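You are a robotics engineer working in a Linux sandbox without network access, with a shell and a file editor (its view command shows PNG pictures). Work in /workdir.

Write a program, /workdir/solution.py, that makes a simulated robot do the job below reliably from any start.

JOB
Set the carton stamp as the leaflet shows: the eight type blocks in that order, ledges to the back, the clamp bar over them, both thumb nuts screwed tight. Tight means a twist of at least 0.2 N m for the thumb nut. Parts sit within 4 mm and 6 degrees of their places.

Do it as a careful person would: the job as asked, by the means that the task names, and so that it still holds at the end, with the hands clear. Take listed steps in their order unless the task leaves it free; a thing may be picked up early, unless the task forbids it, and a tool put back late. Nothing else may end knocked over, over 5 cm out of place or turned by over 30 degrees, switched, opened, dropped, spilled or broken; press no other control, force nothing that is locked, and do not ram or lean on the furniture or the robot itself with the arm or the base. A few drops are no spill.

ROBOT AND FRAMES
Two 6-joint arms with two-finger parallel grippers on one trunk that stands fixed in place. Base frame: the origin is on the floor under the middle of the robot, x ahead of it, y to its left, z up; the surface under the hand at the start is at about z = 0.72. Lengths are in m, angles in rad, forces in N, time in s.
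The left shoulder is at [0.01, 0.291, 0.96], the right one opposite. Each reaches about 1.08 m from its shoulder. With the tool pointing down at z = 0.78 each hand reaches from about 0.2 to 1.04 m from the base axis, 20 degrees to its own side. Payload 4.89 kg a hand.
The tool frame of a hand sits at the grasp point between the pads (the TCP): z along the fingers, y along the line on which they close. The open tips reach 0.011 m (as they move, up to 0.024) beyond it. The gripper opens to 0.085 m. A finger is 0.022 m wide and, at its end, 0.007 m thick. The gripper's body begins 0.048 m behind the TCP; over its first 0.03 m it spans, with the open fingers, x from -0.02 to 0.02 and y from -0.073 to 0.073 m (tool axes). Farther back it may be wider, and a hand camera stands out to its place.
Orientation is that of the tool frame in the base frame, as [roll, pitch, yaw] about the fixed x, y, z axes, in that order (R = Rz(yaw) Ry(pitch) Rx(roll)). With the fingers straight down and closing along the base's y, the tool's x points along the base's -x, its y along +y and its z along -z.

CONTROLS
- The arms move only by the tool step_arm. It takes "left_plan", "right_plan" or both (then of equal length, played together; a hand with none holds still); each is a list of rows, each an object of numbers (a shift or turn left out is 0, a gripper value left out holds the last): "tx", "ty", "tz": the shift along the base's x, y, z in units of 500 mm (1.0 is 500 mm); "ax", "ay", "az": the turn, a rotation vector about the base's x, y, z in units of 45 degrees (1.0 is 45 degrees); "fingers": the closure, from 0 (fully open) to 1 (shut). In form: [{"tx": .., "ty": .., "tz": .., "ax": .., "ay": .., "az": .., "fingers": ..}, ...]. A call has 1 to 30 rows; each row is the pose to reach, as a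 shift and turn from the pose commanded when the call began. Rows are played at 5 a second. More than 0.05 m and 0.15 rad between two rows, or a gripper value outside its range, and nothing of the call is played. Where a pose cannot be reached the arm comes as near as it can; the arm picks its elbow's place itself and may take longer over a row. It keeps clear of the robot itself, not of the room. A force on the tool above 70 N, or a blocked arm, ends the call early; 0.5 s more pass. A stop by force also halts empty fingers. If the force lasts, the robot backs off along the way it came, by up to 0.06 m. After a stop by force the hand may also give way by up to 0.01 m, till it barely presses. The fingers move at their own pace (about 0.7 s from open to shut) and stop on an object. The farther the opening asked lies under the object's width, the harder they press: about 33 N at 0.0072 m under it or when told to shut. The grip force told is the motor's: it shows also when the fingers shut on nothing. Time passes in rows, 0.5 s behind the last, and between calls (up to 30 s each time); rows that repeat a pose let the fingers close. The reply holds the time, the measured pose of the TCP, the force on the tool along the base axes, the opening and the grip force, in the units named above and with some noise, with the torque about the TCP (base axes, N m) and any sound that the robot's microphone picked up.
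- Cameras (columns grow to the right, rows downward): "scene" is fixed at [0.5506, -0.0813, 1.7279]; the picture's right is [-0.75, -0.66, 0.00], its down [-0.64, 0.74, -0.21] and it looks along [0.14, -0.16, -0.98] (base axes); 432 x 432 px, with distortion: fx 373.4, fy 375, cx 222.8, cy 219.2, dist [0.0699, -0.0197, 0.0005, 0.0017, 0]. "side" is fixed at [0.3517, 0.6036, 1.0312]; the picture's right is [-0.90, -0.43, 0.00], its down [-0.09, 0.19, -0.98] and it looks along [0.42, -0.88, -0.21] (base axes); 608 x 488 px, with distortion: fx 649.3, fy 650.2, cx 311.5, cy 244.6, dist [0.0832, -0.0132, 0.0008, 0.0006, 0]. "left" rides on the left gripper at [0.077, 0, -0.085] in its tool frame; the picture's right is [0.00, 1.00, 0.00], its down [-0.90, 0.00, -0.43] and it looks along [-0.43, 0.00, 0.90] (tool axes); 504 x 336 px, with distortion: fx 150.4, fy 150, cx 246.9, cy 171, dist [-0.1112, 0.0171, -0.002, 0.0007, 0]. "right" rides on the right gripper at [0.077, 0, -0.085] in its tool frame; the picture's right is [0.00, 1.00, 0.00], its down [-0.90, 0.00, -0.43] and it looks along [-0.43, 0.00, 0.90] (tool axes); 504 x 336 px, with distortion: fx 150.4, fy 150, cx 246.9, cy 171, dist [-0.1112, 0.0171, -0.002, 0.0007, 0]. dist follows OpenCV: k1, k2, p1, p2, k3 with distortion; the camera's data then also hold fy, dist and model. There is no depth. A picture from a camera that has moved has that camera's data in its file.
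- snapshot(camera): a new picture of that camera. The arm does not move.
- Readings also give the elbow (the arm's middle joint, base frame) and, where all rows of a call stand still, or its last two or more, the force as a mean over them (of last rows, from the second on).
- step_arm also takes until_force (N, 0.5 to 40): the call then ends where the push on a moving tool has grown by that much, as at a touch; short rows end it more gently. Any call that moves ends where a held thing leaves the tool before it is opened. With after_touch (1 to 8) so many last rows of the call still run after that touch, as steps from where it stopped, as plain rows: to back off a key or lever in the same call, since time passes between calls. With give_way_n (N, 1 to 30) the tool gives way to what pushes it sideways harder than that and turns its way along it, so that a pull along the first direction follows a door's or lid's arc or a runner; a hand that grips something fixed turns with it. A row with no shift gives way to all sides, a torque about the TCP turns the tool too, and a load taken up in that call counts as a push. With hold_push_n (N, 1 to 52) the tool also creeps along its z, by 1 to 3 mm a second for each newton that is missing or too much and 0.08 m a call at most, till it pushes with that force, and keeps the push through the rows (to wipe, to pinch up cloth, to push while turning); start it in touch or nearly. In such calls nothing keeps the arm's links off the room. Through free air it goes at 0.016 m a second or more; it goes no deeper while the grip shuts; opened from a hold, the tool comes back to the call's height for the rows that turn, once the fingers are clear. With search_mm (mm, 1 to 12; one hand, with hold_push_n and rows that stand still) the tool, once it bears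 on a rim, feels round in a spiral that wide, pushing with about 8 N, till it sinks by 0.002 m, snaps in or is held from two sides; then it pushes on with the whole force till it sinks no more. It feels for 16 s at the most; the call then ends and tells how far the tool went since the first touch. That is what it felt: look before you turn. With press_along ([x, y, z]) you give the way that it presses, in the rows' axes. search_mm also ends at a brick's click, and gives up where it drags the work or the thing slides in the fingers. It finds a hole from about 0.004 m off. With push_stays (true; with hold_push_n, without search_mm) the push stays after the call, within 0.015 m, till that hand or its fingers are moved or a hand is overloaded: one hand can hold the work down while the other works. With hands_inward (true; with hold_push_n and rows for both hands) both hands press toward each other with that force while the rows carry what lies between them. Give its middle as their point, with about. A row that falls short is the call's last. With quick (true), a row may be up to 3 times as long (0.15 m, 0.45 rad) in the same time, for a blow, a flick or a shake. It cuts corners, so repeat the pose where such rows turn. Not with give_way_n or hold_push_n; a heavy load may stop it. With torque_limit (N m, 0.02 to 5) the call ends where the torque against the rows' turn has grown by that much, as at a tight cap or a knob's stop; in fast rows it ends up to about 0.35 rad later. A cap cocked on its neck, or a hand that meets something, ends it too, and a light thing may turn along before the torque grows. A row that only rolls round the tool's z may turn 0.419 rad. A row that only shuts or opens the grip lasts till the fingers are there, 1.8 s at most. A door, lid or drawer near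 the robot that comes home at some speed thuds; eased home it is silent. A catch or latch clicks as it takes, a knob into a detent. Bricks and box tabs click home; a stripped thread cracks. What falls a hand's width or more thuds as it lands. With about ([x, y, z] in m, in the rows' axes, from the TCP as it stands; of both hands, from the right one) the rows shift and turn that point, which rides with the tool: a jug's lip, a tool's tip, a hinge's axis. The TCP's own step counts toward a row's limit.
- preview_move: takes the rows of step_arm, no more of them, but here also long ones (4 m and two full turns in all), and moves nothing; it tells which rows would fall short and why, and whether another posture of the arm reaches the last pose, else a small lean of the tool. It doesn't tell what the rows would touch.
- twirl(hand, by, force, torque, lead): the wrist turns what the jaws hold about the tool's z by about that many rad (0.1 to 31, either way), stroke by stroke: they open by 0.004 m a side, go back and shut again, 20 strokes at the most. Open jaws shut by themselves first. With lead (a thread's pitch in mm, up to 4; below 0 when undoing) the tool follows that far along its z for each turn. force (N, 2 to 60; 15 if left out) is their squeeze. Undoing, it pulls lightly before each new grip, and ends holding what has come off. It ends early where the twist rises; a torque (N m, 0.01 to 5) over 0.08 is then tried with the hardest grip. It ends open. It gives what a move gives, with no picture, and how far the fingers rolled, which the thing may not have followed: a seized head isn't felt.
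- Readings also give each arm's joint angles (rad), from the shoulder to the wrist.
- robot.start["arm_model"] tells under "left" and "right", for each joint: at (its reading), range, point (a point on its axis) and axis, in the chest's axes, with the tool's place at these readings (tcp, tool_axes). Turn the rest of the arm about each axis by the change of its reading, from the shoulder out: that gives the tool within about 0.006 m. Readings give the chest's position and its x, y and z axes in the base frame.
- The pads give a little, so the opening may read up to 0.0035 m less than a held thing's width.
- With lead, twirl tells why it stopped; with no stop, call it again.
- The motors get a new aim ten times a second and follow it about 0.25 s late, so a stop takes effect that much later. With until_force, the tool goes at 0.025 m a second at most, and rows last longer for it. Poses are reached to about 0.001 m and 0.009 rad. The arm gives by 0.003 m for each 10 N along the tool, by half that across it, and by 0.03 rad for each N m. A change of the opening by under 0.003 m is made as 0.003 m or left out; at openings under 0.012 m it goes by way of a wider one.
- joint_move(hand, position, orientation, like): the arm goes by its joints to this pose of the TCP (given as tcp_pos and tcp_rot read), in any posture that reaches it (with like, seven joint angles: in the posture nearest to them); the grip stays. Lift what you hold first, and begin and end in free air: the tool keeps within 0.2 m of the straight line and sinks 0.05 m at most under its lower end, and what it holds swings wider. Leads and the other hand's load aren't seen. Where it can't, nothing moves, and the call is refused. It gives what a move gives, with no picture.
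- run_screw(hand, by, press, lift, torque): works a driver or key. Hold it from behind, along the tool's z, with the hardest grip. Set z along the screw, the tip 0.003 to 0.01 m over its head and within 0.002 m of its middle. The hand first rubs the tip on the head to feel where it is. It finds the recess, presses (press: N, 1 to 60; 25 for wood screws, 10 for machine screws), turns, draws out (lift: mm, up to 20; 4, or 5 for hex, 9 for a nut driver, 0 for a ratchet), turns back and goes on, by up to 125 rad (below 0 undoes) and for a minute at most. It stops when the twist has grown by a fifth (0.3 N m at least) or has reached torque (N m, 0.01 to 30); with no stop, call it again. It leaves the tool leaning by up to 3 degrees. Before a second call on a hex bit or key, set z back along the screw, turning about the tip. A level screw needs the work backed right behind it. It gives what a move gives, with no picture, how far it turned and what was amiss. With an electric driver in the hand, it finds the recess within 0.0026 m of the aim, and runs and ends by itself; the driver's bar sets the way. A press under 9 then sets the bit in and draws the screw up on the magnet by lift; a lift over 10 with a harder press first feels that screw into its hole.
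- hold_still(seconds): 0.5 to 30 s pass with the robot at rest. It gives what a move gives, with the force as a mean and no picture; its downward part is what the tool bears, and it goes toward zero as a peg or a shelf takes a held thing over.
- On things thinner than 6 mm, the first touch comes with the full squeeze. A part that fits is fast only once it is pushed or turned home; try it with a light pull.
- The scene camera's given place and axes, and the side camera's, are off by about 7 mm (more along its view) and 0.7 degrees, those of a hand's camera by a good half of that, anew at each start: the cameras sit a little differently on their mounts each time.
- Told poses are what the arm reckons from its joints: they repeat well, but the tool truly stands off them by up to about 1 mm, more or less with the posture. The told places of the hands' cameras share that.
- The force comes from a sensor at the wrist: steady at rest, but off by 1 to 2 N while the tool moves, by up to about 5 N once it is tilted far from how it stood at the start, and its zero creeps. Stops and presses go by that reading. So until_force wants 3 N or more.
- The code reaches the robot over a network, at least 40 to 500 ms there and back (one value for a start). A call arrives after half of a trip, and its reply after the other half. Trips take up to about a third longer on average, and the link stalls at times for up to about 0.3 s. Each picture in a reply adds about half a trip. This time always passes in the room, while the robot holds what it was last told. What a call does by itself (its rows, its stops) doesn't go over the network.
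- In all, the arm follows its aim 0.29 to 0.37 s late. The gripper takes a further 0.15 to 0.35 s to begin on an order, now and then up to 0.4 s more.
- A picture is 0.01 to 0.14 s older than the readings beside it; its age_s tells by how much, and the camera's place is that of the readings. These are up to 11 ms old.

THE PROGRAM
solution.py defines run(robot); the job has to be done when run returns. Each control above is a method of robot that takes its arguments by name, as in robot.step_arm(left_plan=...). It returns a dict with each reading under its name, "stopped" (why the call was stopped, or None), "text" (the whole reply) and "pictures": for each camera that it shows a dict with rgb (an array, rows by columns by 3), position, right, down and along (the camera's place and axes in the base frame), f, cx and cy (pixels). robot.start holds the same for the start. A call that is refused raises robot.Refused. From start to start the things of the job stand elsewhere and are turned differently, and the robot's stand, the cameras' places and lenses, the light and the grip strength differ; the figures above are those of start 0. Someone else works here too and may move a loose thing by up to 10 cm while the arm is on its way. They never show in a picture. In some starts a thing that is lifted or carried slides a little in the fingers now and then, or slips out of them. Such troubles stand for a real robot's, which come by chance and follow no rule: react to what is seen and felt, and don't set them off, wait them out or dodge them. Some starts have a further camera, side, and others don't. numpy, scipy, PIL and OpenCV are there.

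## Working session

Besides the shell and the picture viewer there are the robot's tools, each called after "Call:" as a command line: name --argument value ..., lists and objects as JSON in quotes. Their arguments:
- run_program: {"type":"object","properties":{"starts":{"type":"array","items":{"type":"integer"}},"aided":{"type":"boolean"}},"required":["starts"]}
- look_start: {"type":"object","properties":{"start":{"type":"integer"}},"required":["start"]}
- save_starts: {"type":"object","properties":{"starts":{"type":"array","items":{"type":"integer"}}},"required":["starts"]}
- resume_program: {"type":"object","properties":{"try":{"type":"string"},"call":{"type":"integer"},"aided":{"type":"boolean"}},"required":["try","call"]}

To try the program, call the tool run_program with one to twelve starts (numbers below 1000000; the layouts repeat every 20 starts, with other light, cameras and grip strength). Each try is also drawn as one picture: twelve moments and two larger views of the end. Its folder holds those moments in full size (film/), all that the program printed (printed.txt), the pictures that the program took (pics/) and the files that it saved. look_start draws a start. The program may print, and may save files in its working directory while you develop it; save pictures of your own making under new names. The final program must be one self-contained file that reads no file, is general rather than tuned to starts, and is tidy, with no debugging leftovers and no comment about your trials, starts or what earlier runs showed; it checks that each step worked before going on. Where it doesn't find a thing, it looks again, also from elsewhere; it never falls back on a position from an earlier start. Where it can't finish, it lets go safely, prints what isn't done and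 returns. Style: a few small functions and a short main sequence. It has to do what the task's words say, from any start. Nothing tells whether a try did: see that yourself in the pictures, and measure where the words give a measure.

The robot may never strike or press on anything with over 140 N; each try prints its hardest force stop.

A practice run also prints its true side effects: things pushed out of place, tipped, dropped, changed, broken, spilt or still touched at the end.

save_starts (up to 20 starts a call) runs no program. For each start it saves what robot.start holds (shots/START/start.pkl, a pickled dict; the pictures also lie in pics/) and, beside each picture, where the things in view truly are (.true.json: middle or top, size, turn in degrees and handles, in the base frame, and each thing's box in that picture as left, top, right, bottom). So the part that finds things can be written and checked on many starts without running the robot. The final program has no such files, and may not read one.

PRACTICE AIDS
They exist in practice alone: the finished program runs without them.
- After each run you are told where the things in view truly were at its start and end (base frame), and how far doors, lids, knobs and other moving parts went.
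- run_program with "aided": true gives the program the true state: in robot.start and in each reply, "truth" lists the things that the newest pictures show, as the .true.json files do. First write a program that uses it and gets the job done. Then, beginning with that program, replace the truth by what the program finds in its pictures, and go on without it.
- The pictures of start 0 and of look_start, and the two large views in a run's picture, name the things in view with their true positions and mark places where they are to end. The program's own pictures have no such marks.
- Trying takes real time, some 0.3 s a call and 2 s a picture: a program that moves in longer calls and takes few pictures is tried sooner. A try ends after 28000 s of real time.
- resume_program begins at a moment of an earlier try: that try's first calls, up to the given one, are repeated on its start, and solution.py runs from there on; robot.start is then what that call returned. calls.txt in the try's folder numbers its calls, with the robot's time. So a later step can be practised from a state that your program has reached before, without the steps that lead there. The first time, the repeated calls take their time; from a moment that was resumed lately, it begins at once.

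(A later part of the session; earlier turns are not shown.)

Call:
run_program --starts '[14,16,17,0,9,10,11,15,18,7,39]' --aided true

```text
start 14: the program ran to its end; ended at 7 s after 3 calls; force stops 0; side effects: none; picture: runs/014_start14/film.png
truly, at the start (base frame, m): arrows type block middle [0.741, -0.131, 0.747], turned -89.0 degrees; letter l type block middle [0.636, -0.066, 0.729], turned -66.0 degrees; letter i type block middle [0.714, -0.312, 0.742], turned 157.0 degrees; letter g type block middle [0.634, 0.221, 0.735], turned -128.0 degrees; letter a type block middle [0.63, -0.224, 0.732], turned 55.0 degrees; letter r type block middle [0.73, 0.177, 0.747], turned 104.0 degrees; letter f type block middle [0.737, 0.044, 0.747], turned -59.0 degrees; wine glass type block middle [0.727, -0.013, 0.747], turned 47.0 degrees; clamp bar middle [0.906, -0.149, 0.74], turned -91.0 degrees; thumb nut middle [0.88, 0.293, 0.726], turned -41.0 degrees; thumb nut middle [0.789, -0.314, 0.726], turned 175.0 degrees; stamp block middle [0.824, -0.02, 0.754], turned -90.0 degrees; type work board middle [0.829, -0.02, 0.731], turned -90.0 degrees
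truly, at the end (base frame, m): arrows type block middle [0.741, -0.131, 0.747], turned -89.0 degrees; letter l type block middle [0.636, -0.066, 0.729], turned -66.0 degrees; letter i type block middle [0.714, -0.312, 0.742], turned 157.0 degrees; letter g type block middle [0.634, 0.221, 0.735], turned -128.0 degrees; letter a type block middle [0.63, -0.224, 0.732], turned 55.0 degrees; letter r type block middle [0.73, 0.177, 0.747], turned 104.0 degrees; letter f type block middle [0.737, 0.044, 0.747], turned -59.0 degrees; wine glass type block middle [0.727, -0.013, 0.747], turned 47.0 degrees; clamp bar middle [0.906, -0.149, 0.74], turned -91.0 degrees; thumb nut middle [0.88, 0.293, 0.726], turned -41.0 degrees; thumb nut middle [0.789, -0.314, 0.726], turned 175.0 degrees; stamp block middle [0.824, -0.02, 0.754], turned -90.0 degrees; type work board middle [0.829, -0.02, 0.731], turned -90.0 degrees; rubber ball middle [0.93, 0.2, 0.754], turned -90.0 degrees; carton stamp leaflet middle [1.114, -0.039, 0.853], turned -90.0 degrees
               ~~~~~~~~~~~~^^^^^^^^^^^^^^^^^^^^^^^^^^^^^^^^^^^^^^^^^^^^^^^^^^^^^^^^^^^^^^^^^^^^^^^^^^^^^^^^^^^^^^^^
  File "solution.py", line 740, in within_reach
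    drawn = frame(np.multiply.outer(draws.clip(0, 200), way)) @ poses
            ~~~~~^^^^^^^^^^^^^^^^^^^^^^^^^^^^^^^^^^^^^^^^^^^^
  File "solution.py", line 36, in frame
    pose[..., :3, :3], pose[..., :3, 3] = Rotation.from_rotvec(turn.copy()).as_matrix(), shift
                                          ~~~~~~~~~~~~~~~~~~~~^^^^^^^^^^^^^
  File "scipy/spatial/transform/_rotation.pyx", line 1280, in scipy.spatial.transform._rotation.Rotation.from_rotvec
ValueError: Expected `rot_vec` to have shape (3,) or (N, 3), got (15, 7, 3)

start 16: the program ran to its end; ended at 5 s after 3 calls; force stops 0; side effects: none; picture: runs/014_start16/film.png
truly, at the start (base frame, m): arrows type block middle [0.717, -0.168, 0.747], turned 28.0 degrees; letter l type block middle [0.636, -0.189, 0.729], turned 11.0 degrees; letter i type block middle [0.898, -0.387, 0.747], turned 155.0 degrees; letter g type block middle [0.629, 0.097, 0.735], turned 118.0 degrees; letter a type block middle [0.699, 0.025, 0.747], turned -84.0 degrees; letter r type block middle [0.688, -0.429, 0.73], turned -140.0 degrees; letter f type block middle [0.82, 0.091, 0.747], turned -159.0 degrees; wine glass type block middle [0.757, -0.015, 0.747], turned 3.0 degrees; clamp bar middle [0.935, -0.118, 0.74], turned -90.0 degrees; thumb nut middle [0.844, 0.195, 0.726], turned -109.0 degrees; thumb nut middle [0.728, -0.284, 0.738], turned -58.0 degrees; stamp block middle [0.825, -0.118, 0.754], turned -90.0 degrees; rubber ball middle [0.93, 0.102, 0.754], turned -90.0 degrees; type work board middle [0.83, -0.118, 0.731], turned -90.0 degrees
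truly, at the end (base frame, m): arrows type block middle [0.717, -0.168, 0.747], turned 28.0 degrees; letter l type block middle [0.636, -0.189, 0.729], turned 11.0 degrees; letter i type block middle [0.898, -0.387, 0.747], turned 155.0 degrees; letter g type block middle [0.629, 0.097, 0.735], turned 118.0 degrees; letter a type block middle [0.699, 0.025, 0.747], turned -84.0 degrees; letter r type block middle [0.688, -0.429, 0.73], turned -140.0 degrees; letter f type block middle [0.82, 0.091, 0.747], turned -159.0 degrees; wine glass type block middle [0.757, -0.015, 0.747], turned 3.0 degrees; clamp bar middle [0.935, -0.118, 0.74], turned -90.0 degrees; thumb nut middle [0.844, 0.195, 0.726], turned -109.0 degrees; thumb nut middle [0.728, -0.284, 0.738], turned -58.0 degrees; stamp block middle [0.825, -0.118, 0.754], turned -90.0 degrees; type work board middle [0.83, -0.118, 0.731], turned -90.0 degrees; rubber ball middle [0.93, 0.102, 0.754], turned -90.0 degrees; carton stamp leaflet middle [1.112, -0.128, 0.853], turned -88.0 degrees
               ~~~~~~~~~~~~^^^^^^^^^^^^^^^^^^^^^^^^^^^^^^^^^^^^^^^^^^^^^^^^^^^^^^^^^^^^^^^^^^^^^^^^^^^^^^^^^^^^^^^^
  File "solution.py", line 740, in within_reach
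    drawn = frame(np.multiply.outer(draws.clip(0, 200), way)) @ poses
            ~~~~~^^^^^^^^^^^^^^^^^^^^^^^^^^^^^^^^^^^^^^^^^^^^
  File "solution.py", line 36, in frame
    pose[..., :3, :3], pose[..., :3, 3] = Rotation.from_rotvec(turn.copy()).as_matrix(), shift
                                          ~~~~~~~~~~~~~~~~~~~~^^^^^^^^^^^^^
  File "scipy/spatial/transform/_rotation.pyx", line 1280, in scipy.spatial.transform._rotation.Rotation.from_rotvec
ValueError: Expected `rot_vec` to have shape (3,) or (N, 3), got (15, 7, 3)

start 17: the program ran to its end; ended at 5 s after 3 calls; force stops 0; side effects: none; picture: runs/014_start17/film.png
truly, at the start (base frame, m): arrows type block middle [0.776, -0.038, 0.747], turned 65.0 degrees; letter l type block middle [0.683, -0.246, 0.729], turned -33.0 degrees; letter i type block middle [0.919, -0.362, 0.735], turned 102.0 degrees; letter g type block middle [0.792, 0.232, 0.735], turned 176.0 degrees; letter a type block middle [0.83, -0.265, 0.747], turned -37.0 degrees; letter r type block middle [0.786, -0.363, 0.741], turned 159.0 degrees; letter f type block middle [0.706, -0.109, 0.741], turned -136.0 degrees; wine glass type block middle [0.766, -0.098, 0.747], turned -90.0 degrees; clamp bar middle [0.985, -0.068, 0.74], turned -90.0 degrees; thumb nut middle [0.893, 0.222, 0.73], turned 89.0 degrees; thumb nut middle [0.707, -0.2, 0.726], turned 161.0 degrees; rubber ball middle [0.98, 0.152, 0.754], turned -90.0 degrees; stamp block middle [0.875, -0.068, 0.754], turned -90.0 degrees
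truly, at the end (base frame, m): arrows type block middle [0.776, -0.038, 0.747], turned 65.0 degrees; letter l type block middle [0.683, -0.246, 0.729], turned -33.0 degrees; letter i type block middle [0.919, -0.362, 0.735], turned 102.0 degrees; letter g type block middle [0.792, 0.232, 0.735], turned 176.0 degrees; letter a type block middle [0.83, -0.265, 0.747], turned -37.0 degrees; letter r type block middle [0.786, -0.363, 0.741], turned 159.0 degrees; letter f type block middle [0.706, -0.109, 0.741], turned -136.0 degrees; wine glass type block middle [0.766, -0.098, 0.747], turned -90.0 degrees; clamp bar middle [0.985, -0.068, 0.74], turned -90.0 degrees; thumb nut middle [0.893, 0.222, 0.73], turned 89.0 degrees; thumb nut middle [0.707, -0.2, 0.726], turned 161.0 degrees; stamp block middle [0.875, -0.068, 0.754], turned -90.0 degrees; type work board middle [0.88, -0.068, 0.731], turned -90.0 degrees; rubber ball middle [0.98, 0.152, 0.754], turned -90.0 degrees; carton stamp leaflet middle [1.156, -0.048, 0.853], turned -90.0 degrees
               ~~~~~~~~~~~~^^^^^^^^^^^^^^^^^^^^^^^^^^^^^^^^^^^^^^^^^^^^^^^^^^^^^^^^^^^^^^^^^^^^^^^^^^^^^^^^^^^^^^^^
  File "solution.py", line 740, in within_reach
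    drawn = frame(np.multiply.outer(draws.clip(0, 200), way)) @ poses
            ~~~~~^^^^^^^^^^^^^^^^^^^^^^^^^^^^^^^^^^^^^^^^^^^^
  File "solution.py", line 36, in frame
    pose[..., :3, :3], pose[..., :3, 3] = Rotation.from_rotvec(turn.copy()).as_matrix(), shift
                                          ~~~~~~~~~~~~~~~~~~~~^^^^^^^^^^^^^
  File "scipy/spatial/transform/_rotation.pyx", line 1280, in scipy.spatial.transform._rotation.Rotation.from_rotvec
ValueError: Expected `rot_vec` to have shape (3,) or (N, 3), got (15, 7, 3)

start 0: the program ran to its end; ended at 5 s after 3 calls; force stops 0; side effects: none; picture: runs/014_start0/film.png
truly, at the start (base frame, m): arrows type block middle [0.702, -0.394, 0.747], turned -41.0 degrees; letter l type block middle [0.659, -0.22, 0.747], turned 107.0 degrees; letter i type block middle [0.783, -0.283, 0.747], turned -89.0 degrees; letter g type block middle [0.625, 0.138, 0.747], turned 58.0 degrees; letter a type block middle [0.582, -0.155, 0.732], turned -178.0 degrees; letter r type block middle [0.853, -0.365, 0.747], turned 13.0 degrees; letter f type block middle [0.682, -0.081, 0.747], turned 140.0 degrees; wine glass type block middle [0.751, 0.109, 0.747], turned 39.0 degrees; clamp bar middle [0.885, -0.118, 0.74], turned -90.0 degrees; thumb nut middle [0.691, 0.026, 0.738], turned 49.0 degrees; thumb nut middle [0.784, -0.412, 0.726], turned -119.0 degrees; stamp block middle [0.775, -0.118, 0.754], turned -90.0 degrees
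truly, at the end (base frame, m): arrows type block middle [0.702, -0.394, 0.747], turned -41.0 degrees; letter l type block middle [0.659, -0.22, 0.747], turned 107.0 degrees; letter i type block middle [0.783, -0.283, 0.747], turned -89.0 degrees; letter g type block middle [0.625, 0.138, 0.747], turned 58.0 degrees; letter a type block middle [0.582, -0.155, 0.732], turned -178.0 degrees; letter r type block middle [0.853, -0.365, 0.747], turned 13.0 degrees; letter f type block middle [0.682, -0.081, 0.747], turned 140.0 degrees; wine glass type block middle [0.751, 0.109, 0.747], turned 39.0 degrees; clamp bar middle [0.885, -0.118, 0.74], turned -90.0 degrees; thumb nut middle [0.691, 0.026, 0.738], turned 49.0 degrees; thumb nut middle [0.784, -0.412, 0.726], turned -119.0 degrees; stamp block middle [0.775, -0.118, 0.754], turned -90.0 degrees; type work board middle [0.78, -0.118, 0.731], turned -90.0 degrees; rubber ball middle [0.88, 0.102, 0.754], turned -90.0 degrees; carton stamp leaflet middle [1.065, -0.15, 0.853], turned -92.0 degrees
               ~~~~~~~~~~~~^^^^^^^^^^^^^^^^^^^^^^^^^^^^^^^^^^^^^^^^^^^^^^^^^^^^^^^^^^^^^^^^^^^^^^^^^^^^^^^^^^^^^^^^
  File "solution.py", line 740, in within_reach
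    drawn = frame(np.multiply.outer(draws.clip(0, 200), way)) @ poses
            ~~~~~^^^^^^^^^^^^^^^^^^^^^^^^^^^^^^^^^^^^^^^^^^^^
  File "solution.py", line 36, in frame
    pose[..., :3, :3], pose[..., :3, 3] = Rotation.from_rotvec(turn.copy()).as_matrix(), shift
                                          ~~~~~~~~~~~~~~~~~~~~^^^^^^^^^^^^^
  File "scipy/spatial/transform/_rotation.pyx", line 1280, in scipy.spatial.transform._rotation.Rotation.from_rotvec
ValueError: Expected `rot_vec` to have shape (3,) or (N, 3), got (15, 7, 3)

start 9: the program ran to its end; ended at 5 s after 3 calls; force stops 0; side effects: none; picture: runs/014_start9/film.png
truly, at the start (base frame, m): arrows type block middle [0.648, -0.096, 0.747], turned -166.0 degrees; letter l type block middle [0.696, -0.085, 0.747], turned 90.0 degrees; letter i type block middle [0.729, -0.243, 0.747], turned 117.0 degrees; letter g type block middle [0.699, 0.214, 0.747], turned -54.0 degrees; letter a type block middle [0.705, -0.329, 0.732], turned 152.0 degrees; letter r type block middle [0.602, -0.331, 0.738], turned -40.0 degrees; letter f type block middle [0.668, 0.028, 0.747], turned -130.0 degrees; wine glass type block middle [0.684, -0.029, 0.747], turned 87.0 degrees; clamp bar middle [0.884, -0.018, 0.74], turned -90.0 degrees; thumb nut middle [0.759, 0.245, 0.738], turned -179.0 degrees; thumb nut middle [0.85, -0.252, 0.738], turned -115.0 degrees; stamp block middle [0.774, -0.018, 0.754], turned -90.0 degrees; type work board middle [0.779, -0.018, 0.731], turned -90.0 degrees; rubber ball middle [0.879, 0.202, 0.754], turned -90.0 degrees
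truly, at the end (base frame, m): arrows type block middle [0.648, -0.096, 0.747], turned -166.0 degrees; letter l type block middle [0.696, -0.085, 0.747], turned 90.0 degrees; letter i type block middle [0.729, -0.243, 0.747], turned 117.0 degrees; letter g type block middle [0.699, 0.214, 0.747], turned -54.0 degrees; letter a type block middle [0.705, -0.329, 0.732], turned 152.0 degrees; letter r type block middle [0.602, -0.331, 0.738], turned -40.0 degrees; letter f type block middle [0.668, 0.028, 0.747], turned -130.0 degrees; wine glass type block middle [0.684, -0.029, 0.747], turned 87.0 degrees; clamp bar middle [0.884, -0.018, 0.74], turned -90.0 degrees; thumb nut middle [0.759, 0.245, 0.738], turned -179.0 degrees; thumb nut middle [0.85, -0.252, 0.738], turned -115.0 degrees; stamp block middle [0.774, -0.018, 0.754], turned -90.0 degrees; type work board middle [0.779, -0.018, 0.731], turned -90.0 degrees; carton stamp leaflet middle [1.069, -0.036, 0.853], turned -90.0 degrees; rubber ball middle [0.879, 0.202, 0.754], turned -90.0 degrees
               ~~~~~~~~~~~~^^^^^^^^^^^^^^^^^^^^^^^^^^^^^^^^^^^^^^^^^^^^^^^^^^^^^^^^^^^^^^^^^^^^^^^^^^^^^^^^^^^^^^^^
  File "solution.py", line 740, in within_reach
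    drawn = frame(np.multiply.outer(draws.clip(0, 200), way)) @ poses
            ~~~~~^^^^^^^^^^^^^^^^^^^^^^^^^^^^^^^^^^^^^^^^^^^^
  File "solution.py", line 36, in frame
    pose[..., :3, :3], pose[..., :3, 3] = Rotation.from_rotvec(turn.copy()).as_matrix(), shift
                                          ~~~~~~~~~~~~~~~~~~~~^^^^^^^^^^^^^
  File "scipy/spatial/transform/_rotation.pyx", line 1280, in scipy.spatial.transform._rotation.Rotation.from_rotvec
ValueError: Expected `rot_vec` to have shape (3,) or (N, 3), got (15, 7, 3)

start 10: the program ran to its end; ended at 5 s after 3 calls; force stops 0; side effects: none; picture: runs/014_start10/film.png
truly, at the start (base frame, m): arrows type block middle [0.617, -0.433, 0.738], turned 13.0 degrees; letter l type block middle [0.693, 0.088, 0.747], turned 139.0 degrees; letter i type block middle [0.626, -0.251, 0.747], turned -11.0 degrees; letter g type block middle [0.629, 0.122, 0.747], turned -32.0 degrees; letter a type block middle [0.557, -0.17, 0.735], turned 180.0 degrees; letter r type block middle [0.806, -0.372, 0.747], turned -69.0 degrees; letter f type block middle [0.605, -0.037, 0.747], turned -52.0 degrees; wine glass type block middle [0.54, -0.281, 0.738], turned -102.0 degrees; clamp bar middle [0.835, -0.118, 0.74], turned -90.0 degrees; thumb nut middle [0.752, 0.173, 0.729], turned 175.0 degrees; thumb nut middle [0.696, -0.409, 0.729], turned -89.0 degrees; stamp block middle [0.725, -0.118, 0.754], turned -90.0 degrees; type work board middle [0.73, -0.118, 0.731], turned -90.0 degrees; rubber ball middle [0.83, 0.102, 0.754], turned -90.0 degrees
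truly, at the end (base frame, m): arrows type block middle [0.617, -0.433, 0.738], turned 13.0 degrees; letter l type block middle [0.693, 0.088, 0.747], turned 139.0 degrees; letter i type block middle [0.626, -0.251, 0.747], turned -11.0 degrees; letter g type block middle [0.629, 0.122, 0.747], turned -32.0 degrees; letter a type block middle [0.557, -0.17, 0.735], turned 180.0 degrees; letter r type block middle [0.806, -0.372, 0.747], turned -69.0 degrees; letter f type block middle [0.605, -0.037, 0.747], turned -52.0 degrees; wine glass type block middle [0.54, -0.281, 0.738], turned -102.0 degrees; clamp bar middle [0.835, -0.118, 0.74], turned -90.0 degrees; thumb nut middle [0.752, 0.173, 0.729], turned 175.0 degrees; thumb nut middle [0.696, -0.409, 0.729], turned -89.0 degrees; stamp block middle [0.725, -0.118, 0.754], turned -90.0 degrees; rubber ball middle [0.83, 0.102, 0.754], turned -90.0 degrees; type work board middle [0.73, -0.118, 0.731], turned -90.0 degrees; carton stamp leaflet middle [1.013, -0.069, 0.853], turned -92.0 degrees
               ~~~~~~~~~~~~^^^^^^^^^^^^^^^^^^^^^^^^^^^^^^^^^^^^^^^^^^^^^^^^^^^^^^^^^^^^^^^^^^^^^^^^^^^^^^^^^^^^^^^^
  File "solution.py", line 740, in within_reach
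    drawn = frame(np.multiply.outer(draws.clip(0, 200), way)) @ poses
            ~~~~~^^^^^^^^^^^^^^^^^^^^^^^^^^^^^^^^^^^^^^^^^^^^
  File "solution.py", line 36, in frame
    pose[..., :3, :3], pose[..., :3, 3] = Rotation.from_rotvec(turn.copy()).as_matrix(), shift
                                          ~~~~~~~~~~~~~~~~~~~~^^^^^^^^^^^^^
  File "scipy/spatial/transform/_rotation.pyx", line 1280, in scipy.spatial.transform._rotation.Rotation.from_rotvec
ValueError: Expected `rot_vec` to have shape (3,) or (N, 3), got (15, 7, 3)

start 11: the program ran to its end; ended at 6 s after 3 calls; force stops 0; side effects: none; picture: runs/014_start11/film.png
truly, at the start (base frame, m): arrows type block middle [0.532, -0.216, 0.734], turned -125.0 degrees; letter l type block middle [0.63, -0.222, 0.747], turned -73.0 degrees; letter i type block middle [0.61, -0.377, 0.747], turned -81.0 degrees; letter g type block middle [0.632, 0.137, 0.747], turned -13.0 degrees; letter a type block middle [0.62, -0.022, 0.747], turned -89.0 degrees; letter r type block middle [0.591, -0.32, 0.747], turned -91.0 degrees; letter f type block middle [0.639, 0.047, 0.747], turned -1.0 degrees; wine glass type block middle [0.668, -0.371, 0.747], turned -7.0 degrees; clamp bar middle [0.832, -0.228, 0.74], turned 81.0 degrees; thumb nut middle [0.694, 0.173, 0.729], turned 137.0 degrees; thumb nut middle [0.772, -0.408, 0.733], turned 0.0 degrees; stamp block middle [0.725, -0.118, 0.754], turned -90.0 degrees; rubber ball middle [0.83, 0.102, 0.754], turned -90.0 degrees; type work board middle [0.73, -0.118, 0.731], turned -90.0 degrees
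truly, at the end (base frame, m): arrows type block middle [0.532, -0.216, 0.734], turned -125.0 degrees; letter l type block middle [0.63, -0.222, 0.747], turned -73.0 degrees; letter i type block middle [0.61, -0.377, 0.747], turned -81.0 degrees; letter g type block middle [0.632, 0.137, 0.747], turned -13.0 degrees; letter a type block middle [0.62, -0.022, 0.747], turned -89.0 degrees; letter r type block middle [0.591, -0.32, 0.747], turned -91.0 degrees; letter f type block middle [0.639, 0.047, 0.747], turned -1.0 degrees; wine glass type block middle [0.668, -0.371, 0.747], turned -7.0 degrees; clamp bar middle [0.832, -0.228, 0.74], turned 81.0 degrees; thumb nut middle [0.694, 0.173, 0.729], turned 137.0 degrees; thumb nut middle [0.772, -0.408, 0.733], turned 0.0 degrees; stamp block middle [0.725, -0.118, 0.754], turned -90.0 degrees; rubber ball middle [0.83, 0.102, 0.754], turned -90.0 degrees; type work board middle [0.73, -0.118, 0.731], turned -90.0 degrees; carton stamp leaflet middle [1.005, -0.118, 0.853], turned -90.0 degrees
               ~~~~~~~~~~~~^^^^^^^^^^^^^^^^^^^^^^^^^^^^^^^^^^^^^^^^^^^^^^^^^^^^^^^^^^^^^^^^^^^^^^^^^^^^^^^^^^^^^^^^
  File "solution.py", line 740, in within_reach
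    drawn = frame(np.multiply.outer(draws.clip(0, 200), way)) @ poses
            ~~~~~^^^^^^^^^^^^^^^^^^^^^^^^^^^^^^^^^^^^^^^^^^^^
  File "solution.py", line 36, in frame
    pose[..., :3, :3], pose[..., :3, 3] = Rotation.from_rotvec(turn.copy()).as_matrix(), shift
                                          ~~~~~~~~~~~~~~~~~~~~^^^^^^^^^^^^^
  File "scipy/spatial/transform/_rotation.pyx", line 1280, in scipy.spatial.transform._rotation.Rotation.from_rotvec
ValueError: Expected `rot_vec` to have shape (3,) or (N, 3), got (15, 7, 3)

start 15: the program ran to its end; ended at 5 s after 3 calls; force stops 0; side effects: none; picture: runs/014_start15/film.png
truly, at the start (base frame, m): arrows type block middle [0.622, -0.214, 0.747], turned 79.0 degrees; letter l type block middle [0.586, -0.122, 0.729], turned -175.0 degrees; letter i type block middle [0.834, -0.336, 0.747], turned -72.0 degrees; letter g type block middle [0.588, 0.19, 0.731], turned 163.0 degrees; letter a type block middle [0.698, -0.019, 0.747], turned 109.0 degrees; letter r type block middle [0.701, -0.363, 0.741], turned -169.0 degrees; letter f type block middle [0.704, 0.067, 0.747], turned -23.0 degrees; wine glass type block middle [0.66, -0.134, 0.747], turned 38.0 degrees; clamp bar middle [0.888, -0.11, 0.74], turned 86.0 degrees; thumb nut middle [0.747, 0.211, 0.738], turned -130.0 degrees; thumb nut middle [0.761, -0.358, 0.73], turned 17.0 degrees; rubber ball middle [0.88, 0.152, 0.754], turned -90.0 degrees; stamp block middle [0.775, -0.068, 0.754], turned -90.0 degrees; type work board middle [0.78, -0.068, 0.731], turned -90.0 degrees
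truly, at the end (base frame, m): arrows type block middle [0.622, -0.214, 0.747], turned 79.0 degrees; letter l type block middle [0.586, -0.122, 0.729], turned -175.0 degrees; letter i type block middle [0.834, -0.336, 0.747], turned -72.0 degrees; letter g type block middle [0.588, 0.19, 0.731], turned 163.0 degrees; letter a type block middle [0.698, -0.019, 0.747], turned 109.0 degrees; letter r type block middle [0.701, -0.363, 0.741], turned -169.0 degrees; letter f type block middle [0.704, 0.067, 0.747], turned -23.0 degrees; wine glass type block middle [0.66, -0.134, 0.747], turned 38.0 degrees; clamp bar middle [0.888, -0.11, 0.74], turned 86.0 degrees; thumb nut middle [0.747, 0.211, 0.738], turned -130.0 degrees; thumb nut middle [0.761, -0.358, 0.73], turned 17.0 degrees; stamp block middle [0.775, -0.068, 0.754], turned -90.0 degrees; type work board middle [0.78, -0.068, 0.731], turned -90.0 degrees; rubber ball middle [0.88, 0.152, 0.754], turned -90.0 degrees; carton stamp leaflet middle [1.058, 0.002, 0.853], turned -88.0 degrees
               ~~~~~~~~~~~~^^^^^^^^^^^^^^^^^^^^^^^^^^^^^^^^^^^^^^^^^^^^^^^^^^^^^^^^^^^^^^^^^^^^^^^^^^^^^^^^^^^^^^^^
  File "solution.py", line 740, in within_reach
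    drawn = frame(np.multiply.outer(draws.clip(0, 200), way)) @ poses
            ~~~~~^^^^^^^^^^^^^^^^^^^^^^^^^^^^^^^^^^^^^^^^^^^^
  File "solution.py", line 36, in frame
    pose[..., :3, :3], pose[..., :3, 3] = Rotation.from_rotvec(turn.copy()).as_matrix(), shift
                                          ~~~~~~~~~~~~~~~~~~~~^^^^^^^^^^^^^
  File "scipy/spatial/transform/_rotation.pyx", line 1280, in scipy.spatial.transform._rotation.Rotation.from_rotvec
ValueError: Expected `rot_vec` to have shape (3,) or (N, 3), got (15, 7, 3)

start 18: the program ran to its end; ended at 8 s after 3 calls; force stops 0; side effects: none; picture: runs/014_start18/film.png
truly, at the start (base frame, m): arrows type block middle [0.868, -0.298, 0.747], turned 171.0 degrees; letter l type block middle [0.715, 0.07, 0.747], turned -90.0 degrees; letter i type block middle [0.654, -0.23, 0.741], turned -57.0 degrees; letter g type block middle [0.634, 0.193, 0.731], turned -113.0 degrees; letter a type block middle [0.732, -0.031, 0.747], turned -115.0 degrees; letter r type block middle [0.716, -0.142, 0.747], turned -55.0 degrees; letter f type block middle [0.655, -0.135, 0.742], turned -110.0 degrees; wine glass type block middle [0.723, -0.083, 0.747], turned 9.0 degrees; clamp bar middle [0.946, -0.15, 0.74], turned 79.0 degrees; thumb nut middle [0.809, 0.252, 0.738], turned -82.0 degrees; thumb nut middle [0.661, -0.287, 0.732], turned 121.0 degrees; stamp block middle [0.824, -0.02, 0.754], turned -90.0 degrees; type work board middle [0.829, -0.02, 0.731], turned -90.0 degrees
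truly, at the end (base frame, m): arrows type block middle [0.868, -0.298, 0.747], turned 171.0 degrees; letter l type block middle [0.715, 0.07, 0.747], turned -90.0 degrees; letter i type block middle [0.654, -0.23, 0.741], turned -57.0 degrees; letter g type block middle [0.634, 0.193, 0.731], turned -113.0 degrees; letter a type block middle [0.732, -0.031, 0.747], turned -115.0 degrees; letter r type block middle [0.716, -0.142, 0.747], turned -55.0 degrees; letter f type block middle [0.655, -0.135, 0.742], turned -110.0 degrees; wine glass type block middle [0.723, -0.083, 0.747], turned 9.0 degrees; clamp bar middle [0.946, -0.15, 0.74], turned 79.0 degrees; thumb nut middle [0.809, 0.252, 0.738], turned -82.0 degrees; thumb nut middle [0.661, -0.287, 0.732], turned 121.0 degrees; stamp block middle [0.824, -0.02, 0.754], turned -90.0 degrees; type work board middle [0.829, -0.02, 0.731], turned -90.0 degrees; rubber ball middle [0.93, 0.2, 0.754], turned -90.0 degrees; carton stamp leaflet middle [1.104, -0.02, 0.853], turned -90.0 degrees
               ~~~~~~~~~~~~^^^^^^^^^^^^^^^^^^^^^^^^^^^^^^^^^^^^^^^^^^^^^^^^^^^^^^^^^^^^^^^^^^^^^^^^^^^^^^^^^^^^^^^^
  File "solution.py", line 740, in within_reach
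    drawn = frame(np.multiply.outer(draws.clip(0, 200), way)) @ poses
            ~~~~~^^^^^^^^^^^^^^^^^^^^^^^^^^^^^^^^^^^^^^^^^^^^
  File "solution.py", line 36, in frame
    pose[..., :3, :3], pose[..., :3, 3] = Rotation.from_rotvec(turn.copy()).as_matrix(), shift
                                          ~~~~~~~~~~~~~~~~~~~~^^^^^^^^^^^^^
  File "scipy/spatial/transform/_rotation.pyx", line 1280, in scipy.spatial.transform._rotation.Rotation.from_rotvec
ValueError: Expected `rot_vec` to have shape (3,) or (N, 3), got (15, 7, 3)

start 7: the program ran to its end; ended at 7 s after 3 calls; force stops 0; side effects: none; picture: runs/014_start7/film.png
truly, at the start (base frame, m): arrows type block middle [0.651, -0.122, 0.74], turned 92.0 degrees; letter l type block middle [0.876, 0.22, 0.747], turned 152.0 degrees; letter i type block middle [0.873, -0.287, 0.747], turned 6.0 degrees; letter g type block middle [0.761, 0.182, 0.747], turned 118.0 degrees; letter a type block middle [0.751, 0.026, 0.747], turned -32.0 degrees; letter r type block middle [0.705, -0.287, 0.747], turned -90.0 degrees; letter f type block middle [0.758, -0.197, 0.747], turned 131.0 degrees; wine glass type block middle [0.656, -0.063, 0.742], turned 80.0 degrees; clamp bar middle [0.931, 0.02, 0.74], turned 94.0 degrees; thumb nut middle [0.718, 0.124, 0.738], turned 115.0 degrees; thumb nut middle [0.752, -0.043, 0.738], turned 42.0 degrees; stamp block middle [0.824, -0.02, 0.754], turned -90.0 degrees; type work board middle [0.829, -0.02, 0.731], turned -90.0 degrees; rubber ball middle [0.93, 0.2, 0.754], turned -90.0 degrees
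truly, at the end (base frame, m): arrows type block middle [0.651, -0.122, 0.74], turned 92.0 degrees; letter l type block middle [0.876, 0.22, 0.747], turned 152.0 degrees; letter i type block middle [0.873, -0.287, 0.747], turned 6.0 degrees; letter g type block middle [0.761, 0.182, 0.747], turned 118.0 degrees; letter a type block middle [0.751, 0.026, 0.747], turned -32.0 degrees; letter r type block middle [0.705, -0.287, 0.747], turned -90.0 degrees; letter f type block middle [0.758, -0.197, 0.747], turned 131.0 degrees; wine glass type block middle [0.656, -0.063, 0.742], turned 80.0 degrees; clamp bar middle [0.931, 0.02, 0.74], turned 94.0 degrees; thumb nut middle [0.718, 0.124, 0.738], turned 115.0 degrees; thumb nut middle [0.752, -0.043, 0.738], turned 42.0 degrees; stamp block middle [0.824, -0.02, 0.754], turned -90.0 degrees; type work board middle [0.829, -0.02, 0.731], turned -90.0 degrees; rubber ball middle [0.93, 0.2, 0.754], turned -90.0 degrees; carton stamp leaflet middle [1.105, -0.031, 0.853], turned -91.0 degrees
               ~~~~~~~~~~~~^^^^^^^^^^^^^^^^^^^^^^^^^^^^^^^^^^^^^^^^^^^^^^^^^^^^^^^^^^^^^^^^^^^^^^^^^^^^^^^^^^^^^^^^
  File "solution.py", line 740, in within_reach
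    drawn = frame(np.multiply.outer(draws.clip(0, 200), way)) @ poses
            ~~~~~^^^^^^^^^^^^^^^^^^^^^^^^^^^^^^^^^^^^^^^^^^^^
  File "solution.py", line 36, in frame
    pose[..., :3, :3], pose[..., :3, 3] = Rotation.from_rotvec(turn.copy()).as_matrix(), shift
                                          ~~~~~~~~~~~~~~~~~~~~^^^^^^^^^^^^^
  File "scipy/spatial/transform/_rotation.pyx", line 1280, in scipy.spatial.transform._rotation.Rotation.from_rotvec
ValueError: Expected `rot_vec` to have shape (3,) or (N, 3), got (15, 7, 3)

start 39: the program ran to its end; ended at 8 s after 3 calls; force stops 0; side effects: none; picture: runs/014_start39/film.png
truly, at the start (base frame, m): arrows type block middle [0.711, -0.043, 0.747], turned 100.0 degrees; letter l type block middle [0.803, -0.219, 0.747], turned -160.0 degrees; letter i type block middle [0.857, -0.269, 0.747], turned -93.0 degrees; letter g type block middle [0.659, 0.286, 0.731], turned 160.0 degrees; letter a type block middle [0.654, -0.178, 0.741], turned -104.0 degrees; letter r type block middle [0.637, -0.292, 0.73], turned -49.0 degrees; letter f type block middle [0.757, 0.167, 0.747], turned -177.0 degrees; wine glass type block middle [0.717, 0.023, 0.747], turned 26.0 degrees; clamp bar middle [0.934, -0.02, 0.74], turned -90.0 degrees; thumb nut middle [0.793, 0.192, 0.738], turned -90.0 degrees; thumb nut middle [0.709, -0.275, 0.738], turned 116.0 degrees; rubber ball middle [0.93, 0.2, 0.754], turned -90.0 degrees; stamp block middle [0.824, -0.02, 0.754], turned -90.0 degrees; type work board middle [0.829, -0.02, 0.731], turned -90.0 degrees
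truly, at the end (base frame, m): arrows type block middle [0.711, -0.043, 0.747], turned 100.0 degrees; letter l type block middle [0.803, -0.219, 0.747], turned -160.0 degrees; letter i type block middle [0.857, -0.269, 0.747], turned -93.0 degrees; letter g type block middle [0.659, 0.286, 0.731], turned 160.0 degrees; letter a type block middle [0.654, -0.178, 0.741], turned -104.0 degrees; letter r type block middle [0.637, -0.292, 0.73], turned -49.0 degrees; letter f type block middle [0.757, 0.167, 0.747], turned -177.0 degrees; wine glass type block middle [0.717, 0.023, 0.747], turned 26.0 degrees; clamp bar middle [0.934, -0.02, 0.74], turned -90.0 degrees; thumb nut middle [0.793, 0.192, 0.738], turned -90.0 degrees; thumb nut middle [0.709, -0.275, 0.738], turned 116.0 degrees; stamp block middle [0.824, -0.02, 0.754], turned -90.0 degrees; type work board middle [0.829, -0.02, 0.731], turned -90.0 degrees; rubber ball middle [0.93, 0.2, 0.754], turned -90.0 degrees; carton stamp leaflet middle [1.11, -0.014, 0.853], turned -89.0 degrees
               ~~~~~~~~~~~~^^^^^^^^^^^^^^^^^^^^^^^^^^^^^^^^^^^^^^^^^^^^^^^^^^^^^^^^^^^^^^^^^^^^^^^^^^^^^^^^^^^^^^^^
  File "solution.py", line 740, in within_reach
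    drawn = frame(np.multiply.outer(draws.clip(0, 200), way)) @ poses
            ~~~~~^^^^^^^^^^^^^^^^^^^^^^^^^^^^^^^^^^^^^^^^^^^^
  File "solution.py", line 36, in frame
    pose[..., :3, :3], pose[..., :3, 3] = Rotation.from_rotvec(turn.copy()).as_matrix(), shift
                                          ~~~~~~~~~~~~~~~~~~~~^^^^^^^^^^^^^
  File "scipy/spatial/transform/_rotation.pyx", line 1280, in scipy.spatial.transform._rotation.Rotation.from_rotvec
ValueError: Expected `rot_vec` to have shape (3,) or (N, 3), got (15, 7, 3)
```

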